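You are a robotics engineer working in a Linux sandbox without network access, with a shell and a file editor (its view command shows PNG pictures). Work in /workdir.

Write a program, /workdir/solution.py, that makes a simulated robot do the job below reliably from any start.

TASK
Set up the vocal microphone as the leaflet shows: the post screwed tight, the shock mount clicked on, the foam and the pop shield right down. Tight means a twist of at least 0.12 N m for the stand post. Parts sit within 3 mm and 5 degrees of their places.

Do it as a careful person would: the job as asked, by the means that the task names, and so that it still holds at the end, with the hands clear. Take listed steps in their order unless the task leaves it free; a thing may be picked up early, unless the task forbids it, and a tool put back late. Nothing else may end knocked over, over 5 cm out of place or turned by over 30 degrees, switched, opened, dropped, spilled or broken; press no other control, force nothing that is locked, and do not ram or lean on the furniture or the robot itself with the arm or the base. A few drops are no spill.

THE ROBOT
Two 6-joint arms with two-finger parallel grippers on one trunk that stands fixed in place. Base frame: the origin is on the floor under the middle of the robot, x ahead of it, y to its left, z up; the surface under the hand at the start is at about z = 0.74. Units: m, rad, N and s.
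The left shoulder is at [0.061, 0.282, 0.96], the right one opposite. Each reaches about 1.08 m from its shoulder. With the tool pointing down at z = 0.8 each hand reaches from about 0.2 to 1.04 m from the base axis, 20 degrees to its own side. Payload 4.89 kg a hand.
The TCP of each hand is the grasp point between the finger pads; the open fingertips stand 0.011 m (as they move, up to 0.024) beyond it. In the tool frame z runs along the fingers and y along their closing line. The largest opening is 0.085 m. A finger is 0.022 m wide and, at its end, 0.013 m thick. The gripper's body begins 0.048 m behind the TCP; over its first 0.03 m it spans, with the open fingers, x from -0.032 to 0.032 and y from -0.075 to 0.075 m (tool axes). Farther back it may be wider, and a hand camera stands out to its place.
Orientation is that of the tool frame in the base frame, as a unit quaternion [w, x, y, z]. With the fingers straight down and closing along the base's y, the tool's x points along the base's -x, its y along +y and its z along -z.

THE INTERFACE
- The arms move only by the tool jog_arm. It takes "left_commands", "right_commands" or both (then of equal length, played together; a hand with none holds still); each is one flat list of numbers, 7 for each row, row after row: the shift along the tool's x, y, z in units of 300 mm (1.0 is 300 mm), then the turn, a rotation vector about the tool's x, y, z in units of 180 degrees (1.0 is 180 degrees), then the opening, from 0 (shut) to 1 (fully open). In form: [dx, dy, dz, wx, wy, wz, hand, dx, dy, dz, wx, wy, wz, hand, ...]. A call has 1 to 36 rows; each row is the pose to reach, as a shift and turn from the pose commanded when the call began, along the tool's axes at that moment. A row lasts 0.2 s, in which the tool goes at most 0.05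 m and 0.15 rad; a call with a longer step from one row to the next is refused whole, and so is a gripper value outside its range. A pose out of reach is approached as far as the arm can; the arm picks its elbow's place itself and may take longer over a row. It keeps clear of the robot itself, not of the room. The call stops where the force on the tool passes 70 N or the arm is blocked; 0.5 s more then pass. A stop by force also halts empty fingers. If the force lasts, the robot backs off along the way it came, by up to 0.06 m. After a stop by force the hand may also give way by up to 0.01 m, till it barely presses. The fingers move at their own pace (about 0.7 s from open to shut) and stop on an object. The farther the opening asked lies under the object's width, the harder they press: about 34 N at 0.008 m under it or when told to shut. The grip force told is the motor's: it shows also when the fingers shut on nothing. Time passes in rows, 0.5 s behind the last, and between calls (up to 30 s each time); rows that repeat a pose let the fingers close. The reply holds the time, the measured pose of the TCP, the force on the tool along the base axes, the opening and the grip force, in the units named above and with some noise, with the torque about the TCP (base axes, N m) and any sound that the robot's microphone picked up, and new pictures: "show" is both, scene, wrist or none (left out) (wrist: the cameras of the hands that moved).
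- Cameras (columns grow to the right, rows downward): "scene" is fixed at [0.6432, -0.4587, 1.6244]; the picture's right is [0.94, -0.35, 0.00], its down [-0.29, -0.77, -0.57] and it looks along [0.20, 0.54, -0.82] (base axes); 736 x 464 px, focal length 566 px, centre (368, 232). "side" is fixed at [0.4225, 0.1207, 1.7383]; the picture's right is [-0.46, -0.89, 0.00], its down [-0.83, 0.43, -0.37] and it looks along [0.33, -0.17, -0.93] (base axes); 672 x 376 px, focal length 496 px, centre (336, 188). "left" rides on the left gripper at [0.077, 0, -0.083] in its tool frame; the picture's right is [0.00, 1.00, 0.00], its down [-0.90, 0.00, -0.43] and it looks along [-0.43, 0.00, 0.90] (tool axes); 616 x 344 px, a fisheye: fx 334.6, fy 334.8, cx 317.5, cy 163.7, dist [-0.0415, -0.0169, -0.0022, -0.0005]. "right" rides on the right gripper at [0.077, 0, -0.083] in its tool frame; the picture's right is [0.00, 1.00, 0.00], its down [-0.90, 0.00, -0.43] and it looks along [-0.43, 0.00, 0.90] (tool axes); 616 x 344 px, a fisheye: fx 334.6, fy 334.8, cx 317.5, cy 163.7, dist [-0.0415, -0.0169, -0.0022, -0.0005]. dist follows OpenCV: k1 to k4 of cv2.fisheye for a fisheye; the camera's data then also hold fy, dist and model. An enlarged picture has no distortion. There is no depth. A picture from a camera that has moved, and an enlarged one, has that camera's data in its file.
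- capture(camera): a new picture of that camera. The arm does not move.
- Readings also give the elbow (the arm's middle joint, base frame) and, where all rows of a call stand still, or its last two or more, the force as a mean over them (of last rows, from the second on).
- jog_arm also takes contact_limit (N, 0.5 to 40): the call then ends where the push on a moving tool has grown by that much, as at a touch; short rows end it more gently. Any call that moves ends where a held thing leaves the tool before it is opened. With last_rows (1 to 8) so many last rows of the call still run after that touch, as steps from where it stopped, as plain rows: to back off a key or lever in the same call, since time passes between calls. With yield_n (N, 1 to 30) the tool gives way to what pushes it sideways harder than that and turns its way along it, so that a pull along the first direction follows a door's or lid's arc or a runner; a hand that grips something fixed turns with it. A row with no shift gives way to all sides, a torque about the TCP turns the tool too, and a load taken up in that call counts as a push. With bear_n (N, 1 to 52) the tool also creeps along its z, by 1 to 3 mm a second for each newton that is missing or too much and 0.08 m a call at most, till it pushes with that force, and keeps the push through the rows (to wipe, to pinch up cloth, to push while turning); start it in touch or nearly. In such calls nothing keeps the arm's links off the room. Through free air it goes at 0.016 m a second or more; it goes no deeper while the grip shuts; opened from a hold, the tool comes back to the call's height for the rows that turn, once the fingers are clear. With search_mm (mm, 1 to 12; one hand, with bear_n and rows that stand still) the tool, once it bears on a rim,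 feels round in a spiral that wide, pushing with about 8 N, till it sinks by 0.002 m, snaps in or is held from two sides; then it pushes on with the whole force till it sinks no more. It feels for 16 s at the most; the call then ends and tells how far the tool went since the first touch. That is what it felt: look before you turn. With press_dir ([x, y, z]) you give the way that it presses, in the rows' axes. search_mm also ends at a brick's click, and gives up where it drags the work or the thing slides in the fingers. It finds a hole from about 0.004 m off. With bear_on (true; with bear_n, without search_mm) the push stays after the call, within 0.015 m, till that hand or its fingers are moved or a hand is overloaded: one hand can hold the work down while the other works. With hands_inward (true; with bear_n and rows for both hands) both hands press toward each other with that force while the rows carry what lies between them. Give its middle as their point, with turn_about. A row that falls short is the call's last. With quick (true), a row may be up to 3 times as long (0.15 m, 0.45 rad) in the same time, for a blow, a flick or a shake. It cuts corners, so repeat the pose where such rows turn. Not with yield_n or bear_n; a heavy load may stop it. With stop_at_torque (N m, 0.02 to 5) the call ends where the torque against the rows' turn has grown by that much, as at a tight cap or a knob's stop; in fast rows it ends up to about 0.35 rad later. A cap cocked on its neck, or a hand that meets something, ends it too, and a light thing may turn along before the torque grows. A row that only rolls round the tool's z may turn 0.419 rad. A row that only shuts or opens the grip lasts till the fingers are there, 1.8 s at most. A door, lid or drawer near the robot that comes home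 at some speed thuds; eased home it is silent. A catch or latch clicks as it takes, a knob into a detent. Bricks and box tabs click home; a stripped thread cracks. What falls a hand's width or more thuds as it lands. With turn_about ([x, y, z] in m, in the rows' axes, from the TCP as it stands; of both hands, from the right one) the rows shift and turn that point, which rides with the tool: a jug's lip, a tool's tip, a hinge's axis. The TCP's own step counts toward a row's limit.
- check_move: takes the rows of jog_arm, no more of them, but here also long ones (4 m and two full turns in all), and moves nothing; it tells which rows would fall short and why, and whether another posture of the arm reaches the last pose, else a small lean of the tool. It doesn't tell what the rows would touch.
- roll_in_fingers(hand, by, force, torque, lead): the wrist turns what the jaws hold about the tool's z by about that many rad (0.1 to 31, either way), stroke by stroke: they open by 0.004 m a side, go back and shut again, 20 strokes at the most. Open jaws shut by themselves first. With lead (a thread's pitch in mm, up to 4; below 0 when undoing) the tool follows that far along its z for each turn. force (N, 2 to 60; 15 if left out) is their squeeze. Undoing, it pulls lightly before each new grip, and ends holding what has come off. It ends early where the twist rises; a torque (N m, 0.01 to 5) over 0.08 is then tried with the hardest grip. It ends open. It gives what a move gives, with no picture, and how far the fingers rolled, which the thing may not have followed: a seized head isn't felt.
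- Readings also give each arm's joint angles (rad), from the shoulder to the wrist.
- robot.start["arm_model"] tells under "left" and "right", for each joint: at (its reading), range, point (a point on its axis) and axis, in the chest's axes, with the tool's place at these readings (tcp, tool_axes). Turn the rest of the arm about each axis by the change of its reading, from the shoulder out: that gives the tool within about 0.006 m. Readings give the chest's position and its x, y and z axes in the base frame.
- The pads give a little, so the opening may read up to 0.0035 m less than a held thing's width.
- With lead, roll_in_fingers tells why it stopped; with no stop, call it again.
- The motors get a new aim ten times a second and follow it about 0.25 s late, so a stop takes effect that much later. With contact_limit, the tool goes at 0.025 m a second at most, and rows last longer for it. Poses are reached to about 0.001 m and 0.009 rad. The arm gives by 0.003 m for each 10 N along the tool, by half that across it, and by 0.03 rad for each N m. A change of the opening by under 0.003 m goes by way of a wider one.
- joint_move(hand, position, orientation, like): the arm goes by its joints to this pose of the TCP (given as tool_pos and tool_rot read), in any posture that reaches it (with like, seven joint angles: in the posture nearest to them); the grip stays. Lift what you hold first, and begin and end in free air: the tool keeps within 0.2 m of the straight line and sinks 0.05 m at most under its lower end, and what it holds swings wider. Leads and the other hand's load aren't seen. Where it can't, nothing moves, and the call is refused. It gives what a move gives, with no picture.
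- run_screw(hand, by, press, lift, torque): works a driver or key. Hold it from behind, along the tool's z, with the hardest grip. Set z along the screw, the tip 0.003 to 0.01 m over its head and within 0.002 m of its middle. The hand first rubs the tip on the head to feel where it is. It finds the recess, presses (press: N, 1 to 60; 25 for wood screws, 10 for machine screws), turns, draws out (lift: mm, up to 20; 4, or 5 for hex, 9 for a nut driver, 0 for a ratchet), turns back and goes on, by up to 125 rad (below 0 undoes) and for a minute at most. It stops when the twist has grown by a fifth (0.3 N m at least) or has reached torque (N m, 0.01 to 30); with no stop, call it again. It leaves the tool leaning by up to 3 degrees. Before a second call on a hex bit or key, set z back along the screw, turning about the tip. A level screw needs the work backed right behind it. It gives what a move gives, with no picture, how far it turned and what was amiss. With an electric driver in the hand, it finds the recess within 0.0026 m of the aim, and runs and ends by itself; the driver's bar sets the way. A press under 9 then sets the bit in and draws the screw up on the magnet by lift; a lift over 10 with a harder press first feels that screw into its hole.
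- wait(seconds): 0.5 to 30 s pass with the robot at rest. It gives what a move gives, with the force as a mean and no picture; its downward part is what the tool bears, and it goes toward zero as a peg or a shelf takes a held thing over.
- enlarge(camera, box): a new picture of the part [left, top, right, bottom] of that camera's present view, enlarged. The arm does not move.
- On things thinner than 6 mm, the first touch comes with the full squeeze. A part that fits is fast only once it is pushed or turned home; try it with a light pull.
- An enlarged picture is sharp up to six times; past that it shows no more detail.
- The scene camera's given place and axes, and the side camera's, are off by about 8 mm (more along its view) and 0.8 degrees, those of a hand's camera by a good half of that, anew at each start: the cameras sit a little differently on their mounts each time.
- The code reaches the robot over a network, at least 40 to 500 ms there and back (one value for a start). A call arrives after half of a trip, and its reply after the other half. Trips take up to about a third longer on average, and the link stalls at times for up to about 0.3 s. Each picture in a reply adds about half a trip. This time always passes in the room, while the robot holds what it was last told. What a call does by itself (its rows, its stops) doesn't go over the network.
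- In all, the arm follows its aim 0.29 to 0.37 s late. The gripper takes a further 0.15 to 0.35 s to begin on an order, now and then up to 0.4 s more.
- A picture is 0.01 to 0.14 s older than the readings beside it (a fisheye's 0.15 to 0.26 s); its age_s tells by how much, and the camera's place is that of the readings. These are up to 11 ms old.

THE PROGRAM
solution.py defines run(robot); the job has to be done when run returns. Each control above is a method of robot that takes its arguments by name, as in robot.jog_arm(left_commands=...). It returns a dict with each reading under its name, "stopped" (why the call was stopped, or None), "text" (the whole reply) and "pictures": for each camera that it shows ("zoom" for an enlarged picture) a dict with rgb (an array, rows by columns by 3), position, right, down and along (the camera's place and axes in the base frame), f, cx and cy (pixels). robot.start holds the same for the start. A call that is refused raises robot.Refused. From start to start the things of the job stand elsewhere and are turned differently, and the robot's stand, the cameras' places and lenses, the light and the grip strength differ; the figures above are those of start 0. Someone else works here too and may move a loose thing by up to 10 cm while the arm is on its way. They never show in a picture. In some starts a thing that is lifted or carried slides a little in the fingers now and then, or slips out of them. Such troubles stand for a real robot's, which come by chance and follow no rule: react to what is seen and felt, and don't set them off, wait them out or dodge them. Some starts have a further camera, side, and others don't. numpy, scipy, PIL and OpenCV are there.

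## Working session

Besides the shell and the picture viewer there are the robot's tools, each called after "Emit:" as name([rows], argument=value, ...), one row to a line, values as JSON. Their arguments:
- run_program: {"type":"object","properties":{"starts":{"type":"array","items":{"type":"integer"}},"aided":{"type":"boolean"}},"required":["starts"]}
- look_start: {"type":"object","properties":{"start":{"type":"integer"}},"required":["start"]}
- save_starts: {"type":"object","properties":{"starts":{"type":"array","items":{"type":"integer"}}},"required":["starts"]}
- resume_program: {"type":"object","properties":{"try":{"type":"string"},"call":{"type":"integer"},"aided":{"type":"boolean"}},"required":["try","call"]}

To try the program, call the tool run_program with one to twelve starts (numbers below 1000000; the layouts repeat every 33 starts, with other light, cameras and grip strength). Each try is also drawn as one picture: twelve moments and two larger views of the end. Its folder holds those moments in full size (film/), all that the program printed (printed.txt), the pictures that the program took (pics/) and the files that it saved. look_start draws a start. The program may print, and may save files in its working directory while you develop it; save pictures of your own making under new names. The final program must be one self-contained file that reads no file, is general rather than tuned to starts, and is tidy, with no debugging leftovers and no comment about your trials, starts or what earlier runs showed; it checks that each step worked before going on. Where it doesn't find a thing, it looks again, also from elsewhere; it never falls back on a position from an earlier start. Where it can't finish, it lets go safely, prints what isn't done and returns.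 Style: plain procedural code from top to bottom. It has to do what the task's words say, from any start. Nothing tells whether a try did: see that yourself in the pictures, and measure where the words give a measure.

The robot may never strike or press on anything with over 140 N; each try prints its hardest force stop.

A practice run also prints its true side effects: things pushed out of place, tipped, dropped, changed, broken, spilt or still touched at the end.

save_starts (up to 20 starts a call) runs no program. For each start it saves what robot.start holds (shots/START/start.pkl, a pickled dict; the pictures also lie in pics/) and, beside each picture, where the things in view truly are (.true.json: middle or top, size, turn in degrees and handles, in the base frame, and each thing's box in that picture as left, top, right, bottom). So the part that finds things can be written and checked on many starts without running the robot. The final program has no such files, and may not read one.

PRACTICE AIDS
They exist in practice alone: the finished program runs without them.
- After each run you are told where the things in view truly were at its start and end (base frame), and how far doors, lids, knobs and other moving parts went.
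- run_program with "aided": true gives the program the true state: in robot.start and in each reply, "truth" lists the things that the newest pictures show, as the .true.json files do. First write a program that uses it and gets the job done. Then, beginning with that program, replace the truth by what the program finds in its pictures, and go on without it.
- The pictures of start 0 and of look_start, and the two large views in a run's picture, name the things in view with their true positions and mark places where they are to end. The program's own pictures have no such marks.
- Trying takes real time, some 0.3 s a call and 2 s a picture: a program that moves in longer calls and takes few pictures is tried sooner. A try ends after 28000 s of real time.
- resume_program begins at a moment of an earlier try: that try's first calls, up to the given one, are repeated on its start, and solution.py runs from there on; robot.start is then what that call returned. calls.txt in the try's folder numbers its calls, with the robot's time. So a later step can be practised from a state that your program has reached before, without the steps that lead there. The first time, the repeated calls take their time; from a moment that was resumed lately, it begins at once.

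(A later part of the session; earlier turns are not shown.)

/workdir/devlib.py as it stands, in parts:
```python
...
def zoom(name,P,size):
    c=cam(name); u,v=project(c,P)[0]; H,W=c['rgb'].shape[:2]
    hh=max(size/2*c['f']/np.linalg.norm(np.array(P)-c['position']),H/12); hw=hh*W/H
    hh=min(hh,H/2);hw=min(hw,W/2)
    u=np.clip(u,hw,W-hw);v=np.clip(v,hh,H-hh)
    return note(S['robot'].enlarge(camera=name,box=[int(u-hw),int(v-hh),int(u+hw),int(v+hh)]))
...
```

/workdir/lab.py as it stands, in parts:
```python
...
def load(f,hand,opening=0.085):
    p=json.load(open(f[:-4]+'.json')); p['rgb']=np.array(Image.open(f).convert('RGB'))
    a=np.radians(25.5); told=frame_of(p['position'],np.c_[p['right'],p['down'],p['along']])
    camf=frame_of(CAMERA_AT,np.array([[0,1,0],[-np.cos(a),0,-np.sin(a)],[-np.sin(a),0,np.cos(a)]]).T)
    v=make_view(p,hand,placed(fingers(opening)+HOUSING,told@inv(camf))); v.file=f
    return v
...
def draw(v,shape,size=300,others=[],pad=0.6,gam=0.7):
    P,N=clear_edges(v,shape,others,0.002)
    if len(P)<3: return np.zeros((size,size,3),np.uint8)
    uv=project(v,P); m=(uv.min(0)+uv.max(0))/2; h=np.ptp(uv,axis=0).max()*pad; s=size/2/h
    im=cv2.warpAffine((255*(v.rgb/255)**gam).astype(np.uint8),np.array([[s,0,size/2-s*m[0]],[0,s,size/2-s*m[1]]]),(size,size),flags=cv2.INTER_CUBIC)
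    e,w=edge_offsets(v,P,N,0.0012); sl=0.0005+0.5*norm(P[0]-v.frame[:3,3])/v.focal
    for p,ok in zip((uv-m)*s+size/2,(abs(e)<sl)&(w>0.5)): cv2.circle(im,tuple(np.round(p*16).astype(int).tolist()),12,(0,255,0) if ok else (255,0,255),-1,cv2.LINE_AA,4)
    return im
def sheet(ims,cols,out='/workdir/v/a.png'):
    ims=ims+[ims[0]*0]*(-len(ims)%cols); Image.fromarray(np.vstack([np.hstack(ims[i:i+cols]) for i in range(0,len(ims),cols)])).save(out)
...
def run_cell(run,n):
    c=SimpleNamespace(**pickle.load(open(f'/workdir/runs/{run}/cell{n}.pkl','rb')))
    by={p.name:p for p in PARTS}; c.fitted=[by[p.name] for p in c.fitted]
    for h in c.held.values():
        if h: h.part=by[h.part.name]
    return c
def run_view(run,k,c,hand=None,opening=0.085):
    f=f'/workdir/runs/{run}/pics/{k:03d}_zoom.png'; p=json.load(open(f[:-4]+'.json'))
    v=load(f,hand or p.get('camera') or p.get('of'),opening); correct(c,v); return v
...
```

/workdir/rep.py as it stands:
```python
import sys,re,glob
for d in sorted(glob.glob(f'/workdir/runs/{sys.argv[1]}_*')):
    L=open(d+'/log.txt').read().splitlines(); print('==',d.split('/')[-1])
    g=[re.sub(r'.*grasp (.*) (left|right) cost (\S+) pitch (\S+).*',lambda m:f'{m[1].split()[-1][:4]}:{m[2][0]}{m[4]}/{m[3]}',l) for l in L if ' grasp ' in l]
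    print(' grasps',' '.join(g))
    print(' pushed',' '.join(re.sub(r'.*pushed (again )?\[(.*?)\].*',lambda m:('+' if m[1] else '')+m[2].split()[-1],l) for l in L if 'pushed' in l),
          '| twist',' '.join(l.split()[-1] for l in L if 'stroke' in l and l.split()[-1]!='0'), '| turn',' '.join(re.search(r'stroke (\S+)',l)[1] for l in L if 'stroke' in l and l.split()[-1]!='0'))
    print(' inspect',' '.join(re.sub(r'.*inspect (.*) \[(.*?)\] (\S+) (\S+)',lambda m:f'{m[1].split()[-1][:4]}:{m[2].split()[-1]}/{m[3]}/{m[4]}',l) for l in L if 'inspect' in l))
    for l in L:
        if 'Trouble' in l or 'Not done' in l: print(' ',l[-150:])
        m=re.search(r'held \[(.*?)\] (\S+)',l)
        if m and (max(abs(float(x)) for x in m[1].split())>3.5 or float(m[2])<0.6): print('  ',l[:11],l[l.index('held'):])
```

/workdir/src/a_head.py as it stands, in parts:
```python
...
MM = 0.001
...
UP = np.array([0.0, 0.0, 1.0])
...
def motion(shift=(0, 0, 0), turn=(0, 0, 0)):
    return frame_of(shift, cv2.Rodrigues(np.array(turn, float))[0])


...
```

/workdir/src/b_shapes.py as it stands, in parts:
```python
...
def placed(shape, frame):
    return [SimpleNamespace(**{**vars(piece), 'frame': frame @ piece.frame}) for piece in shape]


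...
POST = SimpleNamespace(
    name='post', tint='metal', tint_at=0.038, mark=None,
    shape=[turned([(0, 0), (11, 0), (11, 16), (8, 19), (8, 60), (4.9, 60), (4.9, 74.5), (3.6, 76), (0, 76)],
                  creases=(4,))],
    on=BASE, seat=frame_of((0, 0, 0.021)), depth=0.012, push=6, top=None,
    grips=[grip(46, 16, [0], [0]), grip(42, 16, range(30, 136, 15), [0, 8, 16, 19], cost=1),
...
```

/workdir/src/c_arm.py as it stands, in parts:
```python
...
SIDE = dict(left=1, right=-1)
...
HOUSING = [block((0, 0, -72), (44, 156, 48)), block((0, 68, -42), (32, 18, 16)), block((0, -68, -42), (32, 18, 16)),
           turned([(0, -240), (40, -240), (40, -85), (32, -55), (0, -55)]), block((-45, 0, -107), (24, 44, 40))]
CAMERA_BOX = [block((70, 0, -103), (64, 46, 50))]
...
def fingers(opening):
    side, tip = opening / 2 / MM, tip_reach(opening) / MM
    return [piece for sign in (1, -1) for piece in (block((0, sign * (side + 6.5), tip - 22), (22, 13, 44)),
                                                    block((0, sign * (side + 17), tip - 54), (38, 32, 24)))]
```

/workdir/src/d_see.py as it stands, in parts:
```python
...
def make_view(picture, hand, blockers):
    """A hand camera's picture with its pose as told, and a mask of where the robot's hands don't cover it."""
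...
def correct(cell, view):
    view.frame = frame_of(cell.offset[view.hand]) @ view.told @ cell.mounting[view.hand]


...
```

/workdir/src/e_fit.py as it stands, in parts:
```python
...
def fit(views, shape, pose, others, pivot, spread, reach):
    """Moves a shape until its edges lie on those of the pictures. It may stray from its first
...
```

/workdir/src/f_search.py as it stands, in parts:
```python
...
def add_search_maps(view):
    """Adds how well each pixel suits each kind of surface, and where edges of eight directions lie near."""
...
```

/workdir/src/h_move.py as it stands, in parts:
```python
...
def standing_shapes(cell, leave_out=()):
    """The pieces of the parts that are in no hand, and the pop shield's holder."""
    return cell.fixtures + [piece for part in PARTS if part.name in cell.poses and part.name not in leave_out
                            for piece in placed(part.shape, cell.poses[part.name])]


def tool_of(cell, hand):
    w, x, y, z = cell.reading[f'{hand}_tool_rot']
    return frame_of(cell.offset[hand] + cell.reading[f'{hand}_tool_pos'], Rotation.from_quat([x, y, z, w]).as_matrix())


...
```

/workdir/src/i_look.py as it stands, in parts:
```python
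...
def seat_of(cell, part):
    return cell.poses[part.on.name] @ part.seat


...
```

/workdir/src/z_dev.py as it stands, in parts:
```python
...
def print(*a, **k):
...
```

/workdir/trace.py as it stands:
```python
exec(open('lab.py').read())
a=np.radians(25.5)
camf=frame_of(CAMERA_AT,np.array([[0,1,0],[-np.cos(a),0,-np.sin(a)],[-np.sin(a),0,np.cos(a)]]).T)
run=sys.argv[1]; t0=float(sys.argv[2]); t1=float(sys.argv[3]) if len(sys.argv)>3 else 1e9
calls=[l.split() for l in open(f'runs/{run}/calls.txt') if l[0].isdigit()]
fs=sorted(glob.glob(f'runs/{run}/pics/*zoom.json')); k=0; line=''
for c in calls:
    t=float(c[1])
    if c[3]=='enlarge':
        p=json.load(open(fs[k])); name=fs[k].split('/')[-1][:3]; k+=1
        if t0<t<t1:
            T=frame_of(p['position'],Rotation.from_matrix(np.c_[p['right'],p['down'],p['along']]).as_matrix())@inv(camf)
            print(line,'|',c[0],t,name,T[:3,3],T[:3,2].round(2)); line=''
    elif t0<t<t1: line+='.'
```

Emit:
run_program(starts=[203756,45208,274938,473934,844944,647222])

```text
start 203756: the program ran to its end; ended at 605 s after 215 calls; force stops 0; side effects: none; picture: runs/063_start203756/film.png
truly, at the start (base frame, m): round stand base middle [0.838, 0.029, 0.769], turned 178.0 degrees; vocal microphone middle [0.959, -0.156, 0.814], turned -34.0 degrees; foam windscreen middle [0.88, -0.209, 0.774], turned 179.0 degrees; pop shield middle [0.894, 0.159, 0.864], turned -91.0 degrees; stand post middle [0.702, -0.215, 0.778], turned -164.0 degrees; shock mount middle [0.785, -0.146, 0.778], turned -55.0 degrees; synthesiser tuning knob middle [0.825, -0.337, 0.803], turned to -0.0 degrees (shut -135.0, open 135.0); synthesiser speed knob middle [0.825, -0.409, 0.803], turned to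 -0.0 degrees (shut -135.0, open 135.0); desk synthesiser middle [0.773, -0.445, 0.769], turned -90.0 degrees; synthesiser brightness knob middle [0.825, -0.481, 0.803], turned to -0.0 degrees (shut -135.0, open 135.0); synthesiser loudness knob middle [0.825, -0.553, 0.803], turned to -0.0 degrees (shut -135.0, open 135.0); purple patch plug middle [0.926, -0.323, 0.746], turned -90.0 degrees; purple patch plug middle [0.926, -0.357, 0.746], turned -90.0 degrees; blue patch plug middle [0.926, -0.287, 0.746], turned -90.0 degrees; yellow patch plug middle [0.926, -0.393, 0.746], turned -90.0 degrees; blue patch plug middle [0.926, -0.253, 0.746], turned -90.0 degrees
truly, at the end (base frame, m): round stand base middle [0.841, 0.029, 0.769], turned 178.0 degrees; vocal microphone middle [0.841, 0.029, 0.92], turned -21.0 degrees; foam windscreen middle [0.84, 0.028, 0.962], turned -75.0 degrees; pop shield middle [0.9, 0.027, 0.88], turned 179.0 degrees; stand post middle [0.841, 0.029, 0.811], turned -50.0 degrees; shock mount middle [0.841, 0.029, 0.859], turned 58.0 degrees
truly, parts that move: synthesiser tuning knob turns from -135 (shut) to 135 (open) degrees: -0 at the start, -0 to -0 on the way, -0 at the end; synthesiser speed knob turns from -135 (shut) to 135 (open) degrees: -0 at the start, -0 to -0 on the way, -0 at the end; synthesiser brightness knob turns from -135 (shut) to 135 (open) degrees: -0 at the start, -0 to -0 on the way, -0 at the end; synthesiser loudness knob turns from -135 (shut) to 135 (open) degrees: -0 at the start, -0 to -0 on the way, -0 at the end
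real 670 s

start 45208: the program ran to its end; ended at 614 s after 249 calls; force stops 0; side effects: none; picture: runs/063_start45208/film.png
truly, at the start (base frame, m): round stand base middle [0.613, 0.159, 0.769], turned 14.0 degrees; vocal microphone middle [0.899, -0.203, 0.762], turned -1.0 degrees; foam windscreen middle [0.751, 0.061, 0.786], turned 32.0 degrees; pop shield middle [0.793, 0.212, 0.864], turned -87.0 degrees; stand post middle [0.669, -0.166, 0.778], turned 113.0 degrees; shock mount middle [0.735, -0.147, 0.763], turned -36.0 degrees; synthesiser tuning knob middle [0.725, -0.287, 0.803], turned to -0.0 degrees (shut -135.0, open 135.0); synthesiser speed knob middle [0.725, -0.359, 0.803], turned to -0.0 degrees (shut -135.0, open 135.0); desk synthesiser middle [0.673, -0.395, 0.769], turned -90.0 degrees; synthesiser brightness knob middle [0.725, -0.431, 0.803], turned to -0.0 degrees (shut -135.0, open 135.0); synthesiser loudness knob middle [0.725, -0.503, 0.803], turned to -0.0 degrees (shut -135.0, open 135.0); purple patch plug middle [0.826, -0.273, 0.746], turned -90.0 degrees; blue patch plug middle [0.826, -0.237, 0.746], turned -90.0 degrees; purple patch plug middle [0.826, -0.307, 0.746], turned -90.0 degrees; blue patch plug middle [0.826, -0.203, 0.746], turned -90.0 degrees; yellow patch plug middle [0.826, -0.343, 0.746], turned -90.0 degrees
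truly, at the end (base frame, m): round stand base middle [0.614, 0.159, 0.769], turned 13.0 degrees; vocal microphone middle [0.614, 0.159, 0.92], turned 113.0 degrees; foam windscreen middle [0.614, 0.158, 0.962], turned 45.0 degrees; pop shield middle [0.56, 0.146, 0.88], turned -167.0 degrees; stand post middle [0.614, 0.159, 0.811], turned 104.0 degrees; shock mount middle [0.614, 0.159, 0.859], turned 96.0 degrees
truly, parts that move: synthesiser tuning knob turns from -135 (shut) to 135 (open) degrees: -0 at the start, -0 to -0 on the way, -0 at the end; synthesiser speed knob turns from -135 (shut) to 135 (open) degrees: -0 at the start, -0 to -0 on the way, -0 at the end; synthesiser brightness knob turns from -135 (shut) to 135 (open) degrees: -0 at the start, -0 to -0 on the way, -0 at the end; synthesiser loudness knob turns from -135 (shut) to 135 (open) degrees: -0 at the start, -0 to -0 on the way, -0 at the end
real 723 s

start 274938: the program ran to its end; ended at 542 s after 221 calls; force stops 0; side effects: none; picture: runs/063_start274938/film.png
truly, at the start (base frame, m): round stand base middle [0.767, 0.127, 0.769], turned 104.0 degrees; vocal microphone middle [0.882, -0.071, 0.814], turned -35.0 degrees; foam windscreen middle [0.947, 0.036, 0.786], turned -164.0 degrees; pop shield middle [0.85, 0.251, 0.864], turned -90.0 degrees; stand post middle [0.667, -0.103, 0.778], turned -151.0 degrees; shock mount middle [0.769, -0.046, 0.778], turned -109.0 degrees; synthesiser speed knob middle [0.775, -0.309, 0.803], turned to -0.0 degrees (shut -135.0, open 135.0); synthesiser tuning knob middle [0.775, -0.237, 0.803], turned to -0.0 degrees (shut -135.0, open 135.0); desk synthesiser middle [0.723, -0.345, 0.769], turned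 -90.0 degrees; synthesiser brightness knob middle [0.775, -0.381, 0.803], turned to -0.0 degrees (shut -135.0, open 135.0); synthesiser loudness knob middle [0.775, -0.453, 0.803], turned to -0.0 degrees (shut -135.0, open 135.0); yellow patch plug middle [0.876, -0.293, 0.746], turned -90.0 degrees; purple patch plug middle [0.876, -0.257, 0.746], turned -90.0 degrees; yellow patch plug middle [0.876, -0.327, 0.746], turned -90.0 degrees; purple patch plug middle [0.876, -0.223, 0.746], turned -90.0 degrees; orange patch plug middle [0.876, -0.363, 0.746], turned -90.0 degrees
truly, at the end (base frame, m): round stand base middle [0.765, 0.127, 0.769], turned 104.0 degrees; vocal microphone middle [0.765, 0.127, 0.92], turned -22.0 degrees; foam windscreen middle [0.765, 0.127, 0.962], turned -151.0 degrees; pop shield middle [0.779, 0.073, 0.88], turned -76.0 degrees; stand post middle [0.765, 0.127, 0.811], turned -41.0 degrees; shock mount middle [0.765, 0.127, 0.859], turned -94.0 degrees
truly, parts that move: synthesiser speed knob turns from -135 (shut) to 135 (open) degrees: -0 at the start, -0 to -0 on the way, -0 at the end; synthesiser tuning knob turns from -135 (shut) to 135 (open) degrees: -0 at the start, -0 to -0 on the way, -0 at the end; synthesiser brightness knob turns from -135 (shut) to 135 (open) degrees: -0 at the start, -0 to -0 on the way, -0 at the end; synthesiser loudness knob turns from -135 (shut) to 135 (open) degrees: -0 at the start, -0 to -0 on the way, -0 at the end
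real 615 s

start 473934: the program ran to its end; ended at 730 s after 273 calls; force stops 0; side effects: none; picture: runs/063_start473934/film.png
truly, at the start (base frame, m): round stand base middle [0.661, 0.185, 0.769], turned -26.0 degrees; vocal microphone middle [0.907, 0.013, 0.814], turned 59.0 degrees; foam windscreen middle [0.874, 0.181, 0.786], turned 107.0 degrees; pop shield middle [0.85, 0.251, 0.864], turned -90.0 degrees; stand post middle [0.597, -0.014, 0.778], turned 126.0 degrees; shock mount middle [0.771, -0.121, 0.763], turned -83.0 degrees; synthesiser tuning knob middle [0.775, -0.237, 0.803], turned to -0.0 degrees (shut -135.0, open 135.0); synthesiser speed knob middle [0.775, -0.309, 0.803], turned to -0.0 degrees (shut -135.0, open 135.0); desk synthesiser middle [0.723, -0.345, 0.769], turned -90.0 degrees; microphone work board middle [0.79, 0.105, 0.757], turned -90.0 degrees; synthesiser brightness knob middle [0.775, -0.381, 0.803], turned to -0.0 degrees (shut -135.0, open 135.0); blue patch plug middle [0.876, -0.153, 0.746], turned -90.0 degrees; blue patch plug middle [0.876, -0.187, 0.746], turned -90.0 degrees; purple patch plug middle [0.876, -0.223, 0.746], turned -90.0 degrees
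truly, at the end (base frame, m): round stand base middle [0.659, 0.186, 0.769], turned -27.0 degrees; vocal microphone middle [0.659, 0.186, 0.92], turned 80.0 degrees; foam windscreen middle [0.66, 0.186, 0.962], turned 66.0 degrees; pop shield middle [0.61, 0.211, 0.88], turned -27.0 degrees; stand post middle [0.659, 0.186, 0.811], turned 103.0 degrees; shock mount middle [0.659, 0.186, 0.859], turned 49.0 degrees
truly, parts that move: synthesiser tuning knob turns from -135 (shut) to 135 (open) degrees: -0 at the start, -0 to -0 on the way, -0 at the end; synthesiser speed knob turns from -135 (shut) to 135 (open) degrees: -0 at the start, -0 to -0 on the way, -0 at the end; synthesiser brightness knob turns from -135 (shut) to 135 (open) degrees: -0 at the start, -0 to -0 on the way, -0 at the end; synthesiser loudness knob turns from -135 (shut) to 135 (open) degrees: -0 at the start, -0 to -0 on the way, -0 at the end
real 765 s

start 844944: the program ran to its end; ended at 673 s after 257 calls; force stops 0; side effects: none; picture: runs/063_start844944/film.png
truly, at the start (base frame, m): round stand base middle [0.639, 0.207, 0.769], turned 141.0 degrees; vocal microphone middle [0.822, -0.042, 0.814], turned 15.0 degrees; foam windscreen middle [0.808, 0.124, 0.786], turned 113.0 degrees; pop shield middle [0.797, 0.27, 0.864], turned -90.0 degrees; stand post middle [0.608, 0.043, 0.79], turned -122.0 degrees; shock mount middle [0.704, -0.124, 0.766], turned 158.0 degrees; synthesiser tuning knob middle [0.725, -0.237, 0.803], turned to -0.0 degrees (shut -135.0, open 135.0); synthesiser speed knob middle [0.725, -0.309, 0.803], turned to -0.0 degrees (shut -135.0, open 135.0); desk synthesiser middle [0.673, -0.345, 0.769], turned -90.0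 degrees; synthesiser brightness knob middle [0.725, -0.381, 0.803], turned to -0.0 degrees (shut -135.0, open 135.0); blue patch plug middle [0.826, -0.153, 0.746], turned -90.0 degrees; blue patch plug middle [0.826, -0.187, 0.746], turned -90.0 degrees; red t-shirt middle [0.687, 0.771, 0.774]; purple patch plug middle [0.826, -0.223, 0.746], turned -90.0 degrees; purple patch plug middle [0.826, -0.257, 0.746], turned -90.0 degrees; synthesiser loudness knob middle [0.725, -0.453, 0.803], turned to -0.0 degrees (shut -135.0, open 135.0)
truly, at the end (base frame, m): round stand base middle [0.64, 0.208, 0.769], turned 141.0 degrees; vocal microphone middle [0.639, 0.209, 0.92], turned 36.0 degrees; foam windscreen middle [0.639, 0.209, 0.962], turned 118.0 degrees; pop shield middle [0.684, 0.173, 0.88], turned -38.0 degrees; stand post middle [0.64, 0.208, 0.811], turned -123.0 degrees; shock mount middle [0.64, 0.208, 0.859], turned 149.0 degrees
truly, parts that move: synthesiser tuning knob turns from -135 (shut) to 135 (open) degrees: -0 at the start, -0 to -0 on the way, -0 at the end; synthesiser speed knob turns from -135 (shut) to 135 (open) degrees: -0 at the start, -0 to -0 on the way, -0 at the end; synthesiser brightness knob turns from -135 (shut) to 135 (open) degrees: -0 at the start, -0 to -0 on the way, -0 at the end; synthesiser loudness knob turns from -135 (shut) to 135 (open) degrees: -0 at the start, -0 to -0 on the way, -0 at the end
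Trouble: the shock mount is no longer where it was
real 691 s

start 647222: the program ran to its end; ended at 570 s after 223 calls; force stops 0; side effects: none; picture: runs/063_start647222/film.png
truly, at the start (base frame, m): round stand base middle [0.777, 0.08, 0.769], turned -41.0 degrees; vocal microphone middle [0.828, -0.105, 0.814], turned 115.0 degrees; foam windscreen middle [0.633, -0.061, 0.786], turned -8.0 degrees; pop shield middle [0.801, 0.216, 0.864], turned -91.0 degrees; stand post middle [0.575, -0.051, 0.79], turned -97.0 degrees; shock mount middle [0.728, -0.065, 0.778], turned -91.0 degrees; synthesiser tuning knob middle [0.725, -0.287, 0.803], turned to -0.0 degrees (shut -135.0, open 135.0); synthesiser speed knob middle [0.725, -0.359, 0.803], turned to -0.0 degrees (shut -135.0, open 135.0); synthesiser brightness knob middle [0.725, -0.431, 0.803], turned to -0.0 degrees (shut -135.0, open 135.0); desk synthesiser middle [0.673, -0.395, 0.769], turned -90.0 degrees; synthesiser loudness knob middle [0.725, -0.503, 0.803], turned to -0.0 degrees (shut -135.0, open 135.0); purple patch plug middle [0.826, -0.307, 0.746], turned -90.0 degrees; purple patch plug middle [0.826, -0.273, 0.746], turned -90.0 degrees; yellow patch plug middle [0.826, -0.343, 0.746], turned -90.0 degrees; blue patch plug middle [0.826, -0.237, 0.746], turned -90.0 degrees; yellow patch plug middle [0.826, -0.377, 0.746], turned -90.0 degrees
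truly, at the end (base frame, m): round stand base middle [0.776, 0.08, 0.769], turned -42.0 degrees; vocal microphone middle [0.775, 0.08, 0.92], turned 134.0 degrees; foam windscreen middle [0.776, 0.08, 0.962], turned 68.0 degrees; pop shield middle [0.732, 0.119, 0.88], turned -40.0 degrees; stand post middle [0.776, 0.08, 0.811], turned -111.0 degrees; shock mount middle [0.776, 0.08, 0.859], turned -57.0 degrees
truly, parts that move: synthesiser tuning knob turns from -135 (shut) to 135 (open) degrees: -0 at the start, -0 to -0 on the way, -0 at the end; synthesiser speed knob turns from -135 (shut) to 135 (open) degrees: -0 at the start, -0 to -0 on the way, -0 at the end; synthesiser brightness knob turns from -135 (shut) to 135 (open) degrees: -0 at the start, -0 to -0 on the way, -0 at the end; synthesiser loudness knob turns from -135 (shut) to 135 (open) degrees: -0 at the start, -0 to -0 on the way, -0 at the end
real 662 s
```

```bash
cd /workdir && python rep.py 063 | cut -c1-200; grep -a straighten runs/063*/log.txt
```

```text
== 063_start203756
 grasps post:l0/3.94 moun:r15/1.47 micr:r30/0.82 foam:r30/1.76 shie:l45/5.87
 pushed 6.2 -0.7 -0. -0. 0.5 | twist 0.175 | turn 22.3
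 inspect post:5.1/0.1/0.82 post:0.1/0.1/0.86 moun:0.1/0.3/0.87 micr:-0.1/0.2/0.92 foam:-0.2/0.4/0.94 shie:-0./1.1/0.87
== 063_start274938
 grasps post:l0/2.91 moun:l0/1.22 micr:r15/0.68 foam:r30/2.13 shie:l0/3.87
 pushed 6.3 0.4 0.4 0.3 0.1 | twist 0.168 | turn 22.1
 inspect post:5.5/0.0/0.82 post:-0.3/0.1/0.86 moun:0.2/0.2/0.86 micr:-0./0.2/0.89 foam:0./0.2/0.94 shie:-0.3/0.6/0.85
   [ 559  496] held [-3.6 -2.2 -8.8] 0.81 255 off [-1.6  3.7 54.3] 1.2
== 063_start45208
 grasps post:r0/3.48 moun:r30/2.92 micr:r45/2.93 foam:r0/0.45 shie:l0/4.09
 pushed 6.2 0.3 -0.2 0.3 3.3 +3.1 | twist 0.168 | turn 23.0
 inspect post:5.2/0.1/0.87 post:0.1/0.1/0.81 moun:0./0.1/0.76 micr:-0.3/0.1/0.83 foam:0./0.4/0.95 shie:0.4/0.5/0.84
   [ 237  121] held [ 0.2 -0.1 -0.7] 0.57 57 off [ 0.6 -2.4 57.8] 0.3
   [ 432  354] held [ 4.   2.4 -0.3] 0.82 195 off [ 4.3 -0.1 60.8] 4.2
== 063_start473934
 grasps post:l0/3.8 moun:r60/2.12 micr:r30/0.8 foam:r45/2.12 shie:l0/3.7
 pushed 6.5 0.7 0.3 0.2 1.1 +1.1 | twist 0.183 | turn 22.8
 inspect post:5.5/0.1/0.8 post:-0.2/0.1/0.83 moun:0.5/0.2/0.78 micr:0.1/0.6/0.9 foam:0.2/0.3/0.95 shie:-0.2/1.8/0.8 shie:-0.2/3.0/0.81 shie:-0.2/3.0/0.82 shie:-0.3/1.1/0.8
== 063_start647222
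 grasps post:l0/3.8 moun:l0/1.12 micr:r15/0.56 foam:l0/0.73 shie:l0/4.05
 pushed 5.9 0.2 0. 0. -0. | twist 0.177 | turn 25.2
 inspect post:5.8/0.0/0.79 post:-0.3/0.1/0.82 moun:0.4/0.2/0.85 micr:-0./0.1/0.9 foam:0.1/0.3/0.96 shie:-0.2/0.9/0.83
   [ 202  122] held [ -1.6  -1.9 -44.6] 0.78 160 off [-1.6 -3.  12.2] 9.8
   [ 522  454] held [ 5.3 -1.  -0.5] 0.95 144 off [ 4.7  1.8 59.7] 2.2
   [ 598  523] held [-0.8  1.8 -5.4] 0.69 204 off [-0.4  1.4 57.1] 0.2
== 063_start844944
 grasps post:l0/2.09 moun:l0/0.38 moun:r15/1.46 micr:r15/0.51 foam:r15/0.67 shie:l0/3.76
 pushed 6. -0.4 -0.1 0.4 1.8 +1.3 | twist 0.168 | turn 23.1
 inspect post:5.2/0.1/0.85 post:0.3/0.1/0.86 moun:0./0.2/0.84 micr:-0.1/0.2/0.87 foam:0./0.3/0.95 shie:0.2/0.1/0.89
   [ 196  124] held [-0.1  1.   0.2] 0.5 66 off [ 1.2 -0.3 57.2] 0.7
  [ 344  317] Trouble: the shock mount is no longer where it was
runs/063_start473934/log.txt:[ 680  620] straighten left pitch 0 lean -1.8 touch -5.5
runs/063_start473934/log.txt:[ 711  658] straighten left pitch 0 lean -3.0 touch -5.3
runs/063_start473934/log.txt:[ 742  696] straighten left pitch 0 lean -3.0 touch -5.3
```

Emit:
run_program(starts=[441385,299717,916187,111690,225853,494789])

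```text
start 441385: the program ran to its end; ended at 914 s after 303 calls; force stops 0; side effects: vm post on the floor; picture: runs/064_start441385/film.png
truly, at the start (base frame, m): round stand base middle [0.672, 0.02, 0.769], turned 164.0 degrees; vocal microphone middle [0.907, -0.241, 0.814], turned 176.0 degrees; foam windscreen middle [0.83, 0.143, 0.774], turned -24.0 degrees; pop shield middle [0.837, 0.051, 0.864], turned -90.0 degrees; stand post middle [0.731, -0.175, 0.79], turned -38.0 degrees; shock mount middle [0.816, -0.263, 0.778], turned 171.0 degrees; microphone work board middle [0.778, -0.096, 0.757], turned -90.0 degrees; synthesiser tuning knob middle [0.775, -0.437, 0.803], turned to -0.0 degrees (shut -135.0, open 135.0); synthesiser speed knob middle [0.775, -0.509, 0.803], turned to -0.0 degrees (shut -135.0, open 135.0); blue patch plug middle [0.876, -0.353, 0.746], turned -90.0 degrees; blue patch plug middle [0.876, -0.387, 0.746], turned -90.0 degrees; red t-shirt middle [0.737, 0.571, 0.774]; desk synthesiser middle [0.723, -0.545, 0.769], turned -90.0 degrees; purple patch plug middle [0.876, -0.423, 0.746], turned -90.0 degrees; purple patch plug middle [0.876, -0.457, 0.746], turned -90.0 degrees; synthesiser brightness knob middle [0.775, -0.581, 0.803], turned to -0.0 degrees (shut -135.0, open 135.0)
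truly, at the end (base frame, m): round stand base middle [0.672, 0.02, 0.769], turned 164.0 degrees; vocal microphone middle [0.907, -0.241, 0.814], turned 176.0 degrees; foam windscreen middle [0.83, 0.143, 0.774], turned -24.0 degrees; pop shield middle [0.837, 0.051, 0.864], turned -90.0 degrees; stand post middle [0.526, -0.006, 0.01], turned -127.0 degrees; shock mount middle [0.816, -0.263, 0.778], turned 171.0 degrees
truly, parts that move: synthesiser tuning knob turns from -135 (shut) to 135 (open) degrees: -0 at the start, -0 to -0 on the way, -0 at the end; synthesiser speed knob turns from -135 (shut) to 135 (open) degrees: -0 at the start, -0 to -0 on the way, -0 at the end; synthesiser brightness knob turns from -135 (shut) to 135 (open) degrees: -0 at the start, -0 to -0 on the way, -0 at the end
Trouble: the post has slipped out of the fingers
Trouble: could not find the post
Trouble: could not find the post
Trouble: could not find the post
Not done: post, shock mount, microphone, foam, pop shield
real 1617 s

start 299717: the program ran to its end; ended at 624 s after 222 calls; force stops 0; side effects: none; picture: runs/064_start299717/film.png
truly, at the start (base frame, m): round stand base middle [0.817, -0.013, 0.769], turned -2.0 degrees; vocal microphone middle [0.965, -0.202, 0.797], turned -164.0 degrees; foam windscreen middle [0.778, 0.197, 0.774], turned 15.0 degrees; pop shield middle [0.79, 0.104, 0.864], turned -89.0 degrees; stand post middle [0.69, -0.244, 0.778], turned 30.0 degrees; shock mount middle [0.758, -0.25, 0.766], turned 139.0 degrees; synthesiser tuning knob middle [0.725, -0.387, 0.803], turned to -0.0 degrees (shut -135.0, open 135.0); synthesiser speed knob middle [0.725, -0.459, 0.803], turned to -0.0 degrees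 (shut -135.0, open 135.0); red t-shirt middle [0.687, 0.621, 0.774]; microphone work board middle [0.731, -0.043, 0.757], turned -89.0 degrees; desk synthesiser middle [0.673, -0.495, 0.769], turned -90.0 degrees
truly, at the end (base frame, m): round stand base middle [0.819, -0.013, 0.769], turned -2.0 degrees; vocal microphone middle [0.818, -0.012, 0.92], turned -142.0 degrees; foam windscreen middle [0.82, -0.012, 0.962], turned 67.0 degrees; pop shield middle [0.764, -0.011, 0.88], turned 178.0 degrees; stand post middle [0.819, -0.013, 0.811], turned 35.0 degrees; shock mount middle [0.819, -0.013, 0.859], turned -87.0 degrees
truly, parts that move: synthesiser tuning knob turns from -135 (shut) to 135 (open) degrees: -0 at the start, -0 to -0 on the way, -0 at the end; synthesiser speed knob turns from -135 (shut) to 135 (open) degrees: -0 at the start, -0 to -0 on the way, -0 at the end; synthesiser brightness knob turns from -135 (shut) to 135 (open) degrees: -0 at the start, -0 to -0 on the way, -0 at the end
real 782 s

start 916187: the program ran to its end; ended at 549 s after 211 calls; force stops 0; side effects: none; picture: runs/064_start916187/film.png
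truly, at the start (base frame, m): round stand base middle [0.681, 0.123, 0.769], turned 176.0 degrees; vocal microphone middle [0.898, -0.03, 0.814], turned 56.0 degrees; foam windscreen middle [0.877, 0.166, 0.786], turned -14.0 degrees; pop shield middle [0.807, 0.265, 0.864], turned -92.0 degrees; stand post middle [0.666, 0.025, 0.79], turned 75.0 degrees; shock mount middle [0.748, -0.097, 0.766], turned -113.0 degrees; synthesiser tuning knob middle [0.725, -0.237, 0.803], turned to -0.0 degrees (shut -135.0, open 135.0); synthesiser speed knob middle [0.725, -0.309, 0.803], turned to -0.0 degrees (shut -135.0, open 135.0); desk synthesiser middle [0.673, -0.345, 0.769], turned -90.0 degrees; synthesiser brightness knob middle [0.725, -0.381, 0.803], turned to -0.0 degrees (shut -135.0, open 135.0); microphone work board middle [0.743, 0.12, 0.757], turned -92.0 degrees; blue patch plug middle [0.826, -0.187, 0.746], turned -90.0 degrees; blue patch plug middle [0.826, -0.153, 0.746], turned -90.0 degrees; purple patch plug middle [0.826, -0.223, 0.746], turned -90.0 degrees; purple patch plug middle [0.826, -0.257, 0.746], turned -90.0 degrees; yellow patch plug middle [0.826, -0.293, 0.746], turned -90.0 degrees
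truly, at the end (base frame, m): round stand base middle [0.679, 0.123, 0.769], turned 176.0 degrees; vocal microphone middle [0.679, 0.122, 0.92], turned 67.0 degrees; foam windscreen middle [0.677, 0.123, 0.962], turned -49.0 degrees; pop shield middle [0.736, 0.119, 0.88], turned 176.0 degrees; stand post middle [0.679, 0.123, 0.811], turned 169.0 degrees; shock mount middle [0.679, 0.123, 0.859], turned -180.0 degrees
truly, parts that move: synthesiser tuning knob turns from -135 (shut) to 135 (open) degrees: -0 at the start, -0 to -0 on the way, -0 at the end; synthesiser speed knob turns from -135 (shut) to 135 (open) degrees: -0 at the start, -0 to -0 on the way, -0 at the end; synthesiser brightness knob turns from -135 (shut) to 135 (open) degrees: -0 at the start, -0 to -0 on the way, -0 at the end; synthesiser loudness knob turns from -135 (shut) to 135 (open) degrees: -0 at the start, -0 to -0 on the way, -0 at the end
real 677 s

start 111690: the program ran to its end; ended at 736 s after 273 calls; force stops 0; side effects: none; picture: runs/064_start111690/film.png
truly, at the start (base frame, m): round stand base middle [0.636, 0.094, 0.769], turned 79.0 degrees; vocal microphone middle [0.891, -0.032, 0.814], turned 152.0 degrees; foam windscreen middle [0.887, 0.119, 0.786], turned -143.0 degrees; pop shield middle [0.788, 0.188, 0.864], turned -86.0 degrees; stand post middle [0.671, -0.213, 0.778], turned -51.0 degrees; shock mount middle [0.708, -0.112, 0.778], turned -21.0 degrees; synthesiser tuning knob middle [0.725, -0.337, 0.803], turned to -0.0 degrees (shut -135.0, open 135.0); synthesiser speed knob middle [0.725, -0.409, 0.803], turned to -0.0 degrees (shut -135.0, open 135.0); desk synthesiser middle [0.673, -0.445, 0.769],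 turned -90.0 degrees; synthesiser brightness knob middle [0.725, -0.481, 0.803], turned to -0.0 degrees (shut -135.0, open 135.0); blue patch plug middle [0.826, -0.253, 0.746], turned -90.0 degrees; blue patch plug middle [0.826, -0.287, 0.746], turned -90.0 degrees; purple patch plug middle [0.826, -0.323, 0.746], turned -90.0 degrees; microphone work board middle [0.74, 0.037, 0.757], turned -86.0 degrees; purple patch plug middle [0.826, -0.357, 0.746], turned -90.0 degrees; yellow patch plug middle [0.826, -0.393, 0.746], turned -90.0 degrees
truly, at the end (base frame, m): round stand base middle [0.637, 0.095, 0.769], turned 78.0 degrees; vocal microphone middle [0.637, 0.095, 0.92], turned 170.0 degrees; foam windscreen middle [0.637, 0.096, 0.962], turned -154.0 degrees; pop shield middle [0.625, 0.041, 0.88], turned -102.0 degrees; stand post middle [0.637, 0.095, 0.811], turned -147.0 degrees; shock mount middle [0.637, 0.095, 0.859], turned 43.0 degrees
truly, parts that move: synthesiser tuning knob turns from -135 (shut) to 135 (open) degrees: -0 at the start, -0 to -0 on the way, -0 at the end; synthesiser speed knob turns from -135 (shut) to 135 (open) degrees: -0 at the start, -0 to -0 on the way, -0 at the end; synthesiser brightness knob turns from -135 (shut) to 135 (open) degrees: -0 at the start, -0 to -0 on the way, -0 at the end
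real 815 s

start 225853: the program ran to its end; ended at 697 s after 243 calls; force stops 0; side effects: none; picture: runs/064_start225853/film.png
truly, at the start (base frame, m): round stand base middle [0.64, 0.147, 0.769], turned -65.0 degrees; vocal microphone middle [0.848, -0.013, 0.814], turned -92.0 degrees; foam windscreen middle [0.801, 0.1, 0.786], turned 135.0 degrees; pop shield middle [0.8, 0.201, 0.864], turned -90.0 degrees; stand post middle [0.679, -0.145, 0.778], turned -165.0 degrees; shock mount middle [0.745, -0.056, 0.778], turned -152.0 degrees; synthesiser tuning knob middle [0.725, -0.287, 0.803], turned to -0.0 degrees (shut -135.0, open 135.0); synthesiser speed knob middle [0.725, -0.359, 0.803], turned to -0.0 degrees (shut -135.0, open 135.0); desk synthesiser middle [0.673, -0.395, 0.769], turned -90.0 degrees; synthesiser brightness knob middle [0.725, -0.431, 0.803], turned to -0.0 degrees (shut -135.0, open 135.0); microphone work board middle [0.74, 0.055, 0.757], turned -90.0 degrees; blue patch plug middle [0.826, -0.203, 0.746], turned -90.0 degrees; blue patch plug middle [0.826, -0.237, 0.746], turned -90.0 degrees; purple patch plug middle [0.826, -0.273, 0.746], turned -90.0 degrees; purple patch plug middle [0.826, -0.307, 0.746], turned -90.0 degrees; synthesiser loudness knob middle [0.725, -0.503, 0.803], turned to -0.0 degrees (shut -135.0, open 135.0)
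truly, at the end (base frame, m): round stand base middle [0.637, 0.144, 0.769], turned -64.0 degrees; vocal microphone middle [0.638, 0.143, 0.92], turned -67.0 degrees; foam windscreen middle [0.638, 0.142, 0.962], turned 117.0 degrees; pop shield middle [0.613, 0.193, 0.88], turned -64.0 degrees; stand post middle [0.637, 0.144, 0.811], turned 137.0 degrees; shock mount middle [0.637, 0.144, 0.859], turned -171.0 degrees
truly, parts that move: synthesiser tuning knob turns from -135 (shut) to 135 (open) degrees: -0 at the start, -0 to -0 on the way, -0 at the end; synthesiser speed knob turns from -135 (shut) to 135 (open) degrees: -0 at the start, -0 to -0 on the way, -0 at the end; synthesiser brightness knob turns from -135 (shut) to 135 (open) degrees: -0 at the start, -0 to -0 on the way, -0 at the end; synthesiser loudness knob turns from -135 (shut) to 135 (open) degrees: -0 at the start, -0 to -0 on the way, -0 at the end
Trouble: the right hand falls short of its goal: stopped in row 10 (right hand): the force on the tool changed by as much as was asked; the 
real 816 s

start 494789: the program ran to its end; ended at 623 s after 242 calls; force stops 0; side effects: none; picture: runs/064_start494789/film.png
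truly, at the start (base frame, m): round stand base middle [0.649, 0.099, 0.769], turned -16.0 degrees; vocal microphone middle [0.889, 0.028, 0.814], turned 71.0 degrees; foam windscreen middle [0.796, 0.307, 0.774], turned 35.0 degrees; pop shield middle [0.819, 0.244, 0.864], turned -91.0 degrees; stand post middle [0.567, -0.063, 0.778], turned -21.0 degrees; shock mount middle [0.729, -0.055, 0.778], turned 60.0 degrees; synthesiser tuning knob middle [0.725, -0.237, 0.803], turned to -0.0 degrees (shut -135.0, open 135.0); synthesiser speed knob middle [0.725, -0.309, 0.803], turned to -0.0 degrees (shut -135.0, open 135.0); desk synthesiser middle [0.673, -0.345, 0.769], turned -90.0 degrees; synthesiser brightness knob middle [0.725, -0.381, 0.803], turned to -0.0 degrees (shut -135.0, open 135.0); blue patch plug middle [0.826, -0.153, 0.746], turned -90.0 degrees; blue patch plug middle [0.826, -0.187, 0.746], turned -90.0 degrees; purple patch plug middle [0.826, -0.223, 0.746], turned -90.0 degrees; purple patch plug middle [0.826, -0.257, 0.746], turned -90.0 degrees; yellow patch plug middle [0.826, -0.293, 0.746], turned -90.0 degrees; synthesiser loudness knob middle [0.725, -0.453, 0.803], turned to -0.0 degrees (shut -135.0, open 135.0)
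truly, at the end (base frame, m): round stand base middle [0.651, 0.099, 0.769], turned -16.0 degrees; vocal microphone middle [0.651, 0.1, 0.92], turned 86.0 degrees; foam windscreen middle [0.652, 0.099, 0.962], turned 110.0 degrees; pop shield middle [0.599, 0.114, 0.88], turned 164.0 degrees; stand post middle [0.651, 0.099, 0.811], turned -22.0 degrees; shock mount middle [0.651, 0.099, 0.859], turned 136.0 degrees
truly, parts that move: synthesiser tuning knob turns from -135 (shut) to 135 (open) degrees: -0 at the start, -0 to -0 on the way, -0 at the end; synthesiser speed knob turns from -135 (shut) to 135 (open) degrees: -0 at the start, -0 to -0 on the way, -0 at the end; synthesiser brightness knob turns from -135 (shut) to 135 (open) degrees: -0 at the start, -0 to -0 on the way, -0 at the end; synthesiser loudness knob turns from -135 (shut) to 135 (open) degrees: -0 at the start, -0 to -0 on the way, -0 at the end
real 798 s
```

```bash
cd /workdir && python rep.py 064 | cut -c1-200; grep -a straighten runs/064*/log.txt; python -c "
import random; random.seed(64)
print([33*random.randrange(100,30000)+k for k in (0,2,4,7,13,17, 24,27,28,30,32,23, 16,31,22,11,19,29)])"
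```

```text
== 064_start111690
 grasps post:r0/1.94 moun:l0/0.95 micr:r15/0.58 foam:r30/2.22 shie:l0/3.45
 pushed 5.9 0.1 -0.1 0.4 3.2 +3.1 | twist 0.172 | turn 23.3
 inspect post:5.4/0.2/0.82 post:0.2/0.1/0.81 moun:0.1/0.3/0.85 micr:-0.1/0.3/0.86 foam:-0.2/0.3/0.94 shie:0.2/2.8/0.85 shie:0.1/2.9/0.88 shie:0./1.2/0.83 shie:-0.1/0.9/0.84
== 064_start225853
 grasps post:r0/3.68 moun:r0/0.48 micr:r15/0.52 foam:r15/0.67 shie:l0/3.47
 pushed 6.6 0.1 0.4 0.6 0.2 | twist 0.175 | turn 22.4
 inspect post:5.5/0.5/0.8 post:-0.1/0.0/0.8 moun:0.5/0.3/0.83 micr:-0.2/0.1/0.86 foam:0.1/0.1/0.96 shie:-0.3/2.9/0.84 shie:-0.1/0.8/0.87
  ow 10 (right hand): the force on the tool changed by as much as was asked; the commanded pose now lies on the row's line, as far along as the tool got
   [ 294  203] held [ -1.   -0.7 -45.4] 0.85 127 off [ 1.4 -3.4 12.4] 0.8
   [ 660  537] held [ 0.4 -0.5  5.2] 0.94 116 off [4.00e-01 1.00e-01 1.05e+02] 2.5
== 064_start299717
 grasps post:r0/4.4 moun:r15/1.74 micr:r60/4.47 foam:l15/0.94 shie:l15/4.27
 pushed 6.3 -0.2 0. -0.1 2.1 +1.1 | twist 0.185 | turn 22.6
 inspect post:5.4/0.1/0.82 post:0.4/0.1/0.82 moun:-0.2/0.3/0.88 micr:0.1/0.3/0.84 foam:-0.3/0.3/0.94 shie:0.2/0.9/0.87
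== 064_start441385
 grasps post:r0/1.86
 pushed  | twist  | turn 
 inspect 
   [ 199  121] held [-0.4 -0.1 -0.1] 0.56 60 off [-0.4 -0.2 57.8] 0.4
   [ 207  126] held [  3.3  -1.1 -44.7] 0.47 79 off [ -3.2  -0.9 -27.7] 0.8
  [ 213  132] Trouble: the post has slipped out of the fingers
  [ 726  383] Trouble: could not find the post
  [1177  649] Trouble: could not find the post
  [1617  914] Trouble: could not find the post
  [1617  914] Not done: post, shock mount, microphone, foam, pop shield
== 064_start494789
 grasps post:l0/4.11 moun:l0/0.91 micr:r30/0.78 foam:l15/1.88 shie:l0/3.7
 pushed 9.1 5.9 0.2 0.2 0.2 -0.1 | twist 0.19 | turn 22.4
 inspect post:5.3/0.1/0.83 post:-0.2/0.1/0.87 moun:0.2/0.2/0.84 micr:-0.1/0.2/0.9 foam:-0.1/0.0/0.96 shie:-0.2/1.9/0.83 shie:0./0.9/0.85
   [ 217  121] held [  0.7  -0.5 -21.7] 0.82 94 off [ 0.5  2.9 35.2] 0.2
   [ 527  387] held [ -0.4   2.6 -38.5] 0.85 308 off [-1.   2.4 37.7] 0.8
   [ 699  528] held [  5.    5.3 -14. ] 0.83 229 off [ 5.2  6.6 45.9] 1.4
== 064_start916187
 grasps post:l0/2.82 moun:r0/0.96 micr:r15/0.65 foam:r45/2.5 shie:l0/3.76
 pushed 6.3 0. 0.1 0.2 1.3 +0.9 | twist 0.18 | turn 22.2
 inspect post:5.4/0.2/0.84 post:0.1/0.2/0.79 moun:-0.1/0.2/0.86 micr:-0.1/0.0/0.87 foam:0.1/0.2/0.94 shie:-0.1/0.1/0.84
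   [ 421  321] held [ 0.6  0.3 -8.1] 0.8 185 off [-0.1 -0.1 54.3] 0.1
runs/064_start111690/log.txt:[ 724  629] straighten left pitch 0 lean 2.8 touch -5.2
runs/064_start111690/log.txt:[ 758  666] straighten left pitch 0 lean 2.9 touch -5.4
runs/064_start111690/log.txt:[ 790  703] straighten left pitch 0 lean -1.2 touch -5.2
runs/064_start225853/log.txt:[ 788  664] straighten left pitch 0 lean -2.9 touch -5.4
runs/064_start494789/log.txt:[ 758  581] straighten right pitch 0 lean -1.9 touch -5.8
[518166, 138305, 684787, 666145, 440101, 583061, 746055, 21543, 223372, 293829, 764708, 872708, 687307, 871759, 830038, 221045, 758788, 889379]
```

```bash
cd /workdir && cut -c1-170 runs/064_start441385/log.txt | sed -n '/grasp post/,/slipped/p'; python trace.py 064_start441385 115 135; awk '$2>108 && $2<140' runs/064_start441385/calls.txt | tr '\n' ';'; python - <<'EOF'
from PIL import Image
import glob
d='runs/064_start441385/pics/'
fs=sorted(glob.glob(d+'*zoom.png'))[13:17]; print(fs)
W=Image.new('RGB',(1600,400))
for k,f in enumerate(fs): W.paste(Image.open(f).resize((400,400)),(k*400,0))
W.save('v/a.png')
EOF
```

```text
[ 161   65] grasp post right cost 1.86 pitch 0 [ 0.  0. 46.] 36
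[ 179  102] close post [ 0.2 -0.1 -0. ] 0.83 89
   reach [0.2 2.6 1.1] [-2. -1. -2.]
   reach2 [-0.2  0.5  0.3]
[ 199  121]  stack [-0.  -0.2  0. ] 0.86 378 held [-0.4 -0.1 -0.1] 0.56 60 off [-0.4 -0.2 57.8] 0.4
   reach [0.  1.  0.1] [ 3. -1.  2.]
[ 207  126]  stack [ 0.1 -0.1  0. ] 0.75 352 held [  3.3  -1.1 -44.7] 0.47 79 off [ -3.2  -0.9 -27.7] 0.8
[ 213  132] Trouble: the post has slipped out of the fingers
.. | 42 120.9 055 [0.701 0.13  0.877] [-0.22 -0.83 -0.5 ]
 | 43 121.2 056 [0.673 0.017 0.878] [-0. -0. -1.]
. | 45 126.2 058 [0.701 0.131 0.877] [-0.22 -0.83 -0.5 ]
 | 46 126.5 059 [0.673 0.017 0.837] [-0. -0. -1.]
37 109.0 s jog_arm;38 111.0 s jog_arm;39 114.3 s jog_arm;40 115.5 s jog_arm;41 120.8 s jog_arm;42 120.9 s enlarge;43 121.2 s enlarge;44 126.0 s jog_arm;45 126.2 s enlarge;46 126.5 s enlarge;47 131.8 s jog_arm;48 134.1 s jog_arm;49 136.3 s jog_arm;['runs/064_start441385/pics/055_zoom.png', 'runs/064_start441385/pics/056_zoom.png', 'runs/064_start441385/pics/058_zoom.png', 'runs/064_start441385/pics/059_zoom.png']
```

View /workdir/v/a.png

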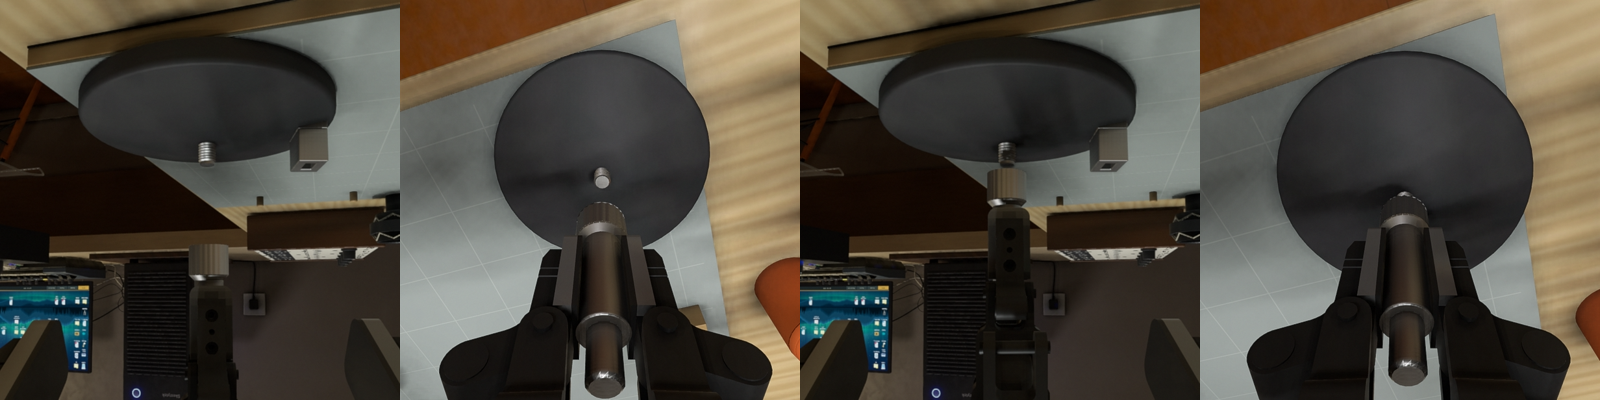

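```bash
cd /workdir && cat > heldlib.py <<'EOF'
from lab import *
import lab
def held_case(run,n,ks,hand,part,grasp,opening):
    c=run_cell(run,n); V=[]
    for k,side in zip(ks,SIDE):
        v=run_view(run,k,c,side); V.append(v)
        T=v.told@inv(c.lens[side].frame); q=Rotation.from_matrix(T[:3,:3]).as_quat()
        c.reading[f'{side}_tool_pos']=T[:3,3]; c.reading[f'{side}_tool_rot']=np.r_[q[3],q[:3]]; c.reading[f'{side}_opening']=opening if side==hand else 0.085
    for v,side in zip(V,SIDE):
        v.blockers=sum([placed(fingers(c.reading[f'{s}_opening'])+HOUSING+CAMERA_BOX*(s!=side),tool_of(c,s)) for s in SIDE],[])
        w=make_view(dict(json.load(open(v.file[:-4]+'.json')),rgb=v.rgb),side,v.blockers); correct(c,w); add_search_maps(w); vars(v).update(vars(w))
    c.poses.pop(part.name,None)
    c.held={s:None for s in SIDE}; c.held[hand]=SimpleNamespace(part=part,pose=inv(grasp),gripped=inv(grasp),width=opening)
    return c,V
EOF
cat > t10.py <<'EOF'
from heldlib import *
ims=[]
for ks in ((55,56),(58,59)):
    c,V=held_case('064_start441385',1,ks,'right',POST,motion(UP*0.046,(0,np.pi,0)),0.0158)
    tool=tool_of(c,'right'); others=standing_shapes(c)
    pose,s,n=fit(V,POST.shape,tool@c.held['right'].pose,others,tool,[3 * MM, 0.7 * MM, 4 * MM, 0.012, 0.06, 0.015],4*MM); print(s,n,(inv(seat_of(c,POST))@pose)[:3,3]/MM)
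    ims+=[draw(v,placed(POST.shape,pose),400,others,pad=0.75) for v in V]
sheet(ims,4)
EOF
python t10.py; sed -n '/^def make_view/,/^def project/p' src/d_see.py
```

```text
0.5790167 60 [-0.289 -0.716 57.793]
0.45447853 66 [ 0.527 -1.121 17.151]
def make_view(picture, hand, blockers):
    """A hand camera's picture with its pose as told, and a mask of where the robot's hands don't cover it."""
    axes = Rotation.from_matrix(np.c_[picture['right'], picture['down'], picture['along']]).as_matrix()
    told, rgb = frame_of(picture['position'], axes), np.asarray(picture['rgb'], np.uint8)
    view = SimpleNamespace(hand=hand, told=told, frame=told, focal=picture['f'], blockers=blockers, rgb=rgb,
                           centre=np.array([picture['cx'], picture['cy']]) - 0.5,
                           tone=np.log(rgb.astype(np.float32) + 20), mask=np.ones(rgb.shape[:2], np.float32))
    for corners in (corners_of([piece]) for piece in blockers):
        if to_local(told, corners)[:, 2].min() > 0.01:
            cv2.fillConvexPoly(view.mask, cv2.convexHull(project(view, corners).astype(np.int32)), 0)
    view.mask = cv2.erode(view.mask, np.ones((9, 9), np.uint8))
    return view


def project(view, points):
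```

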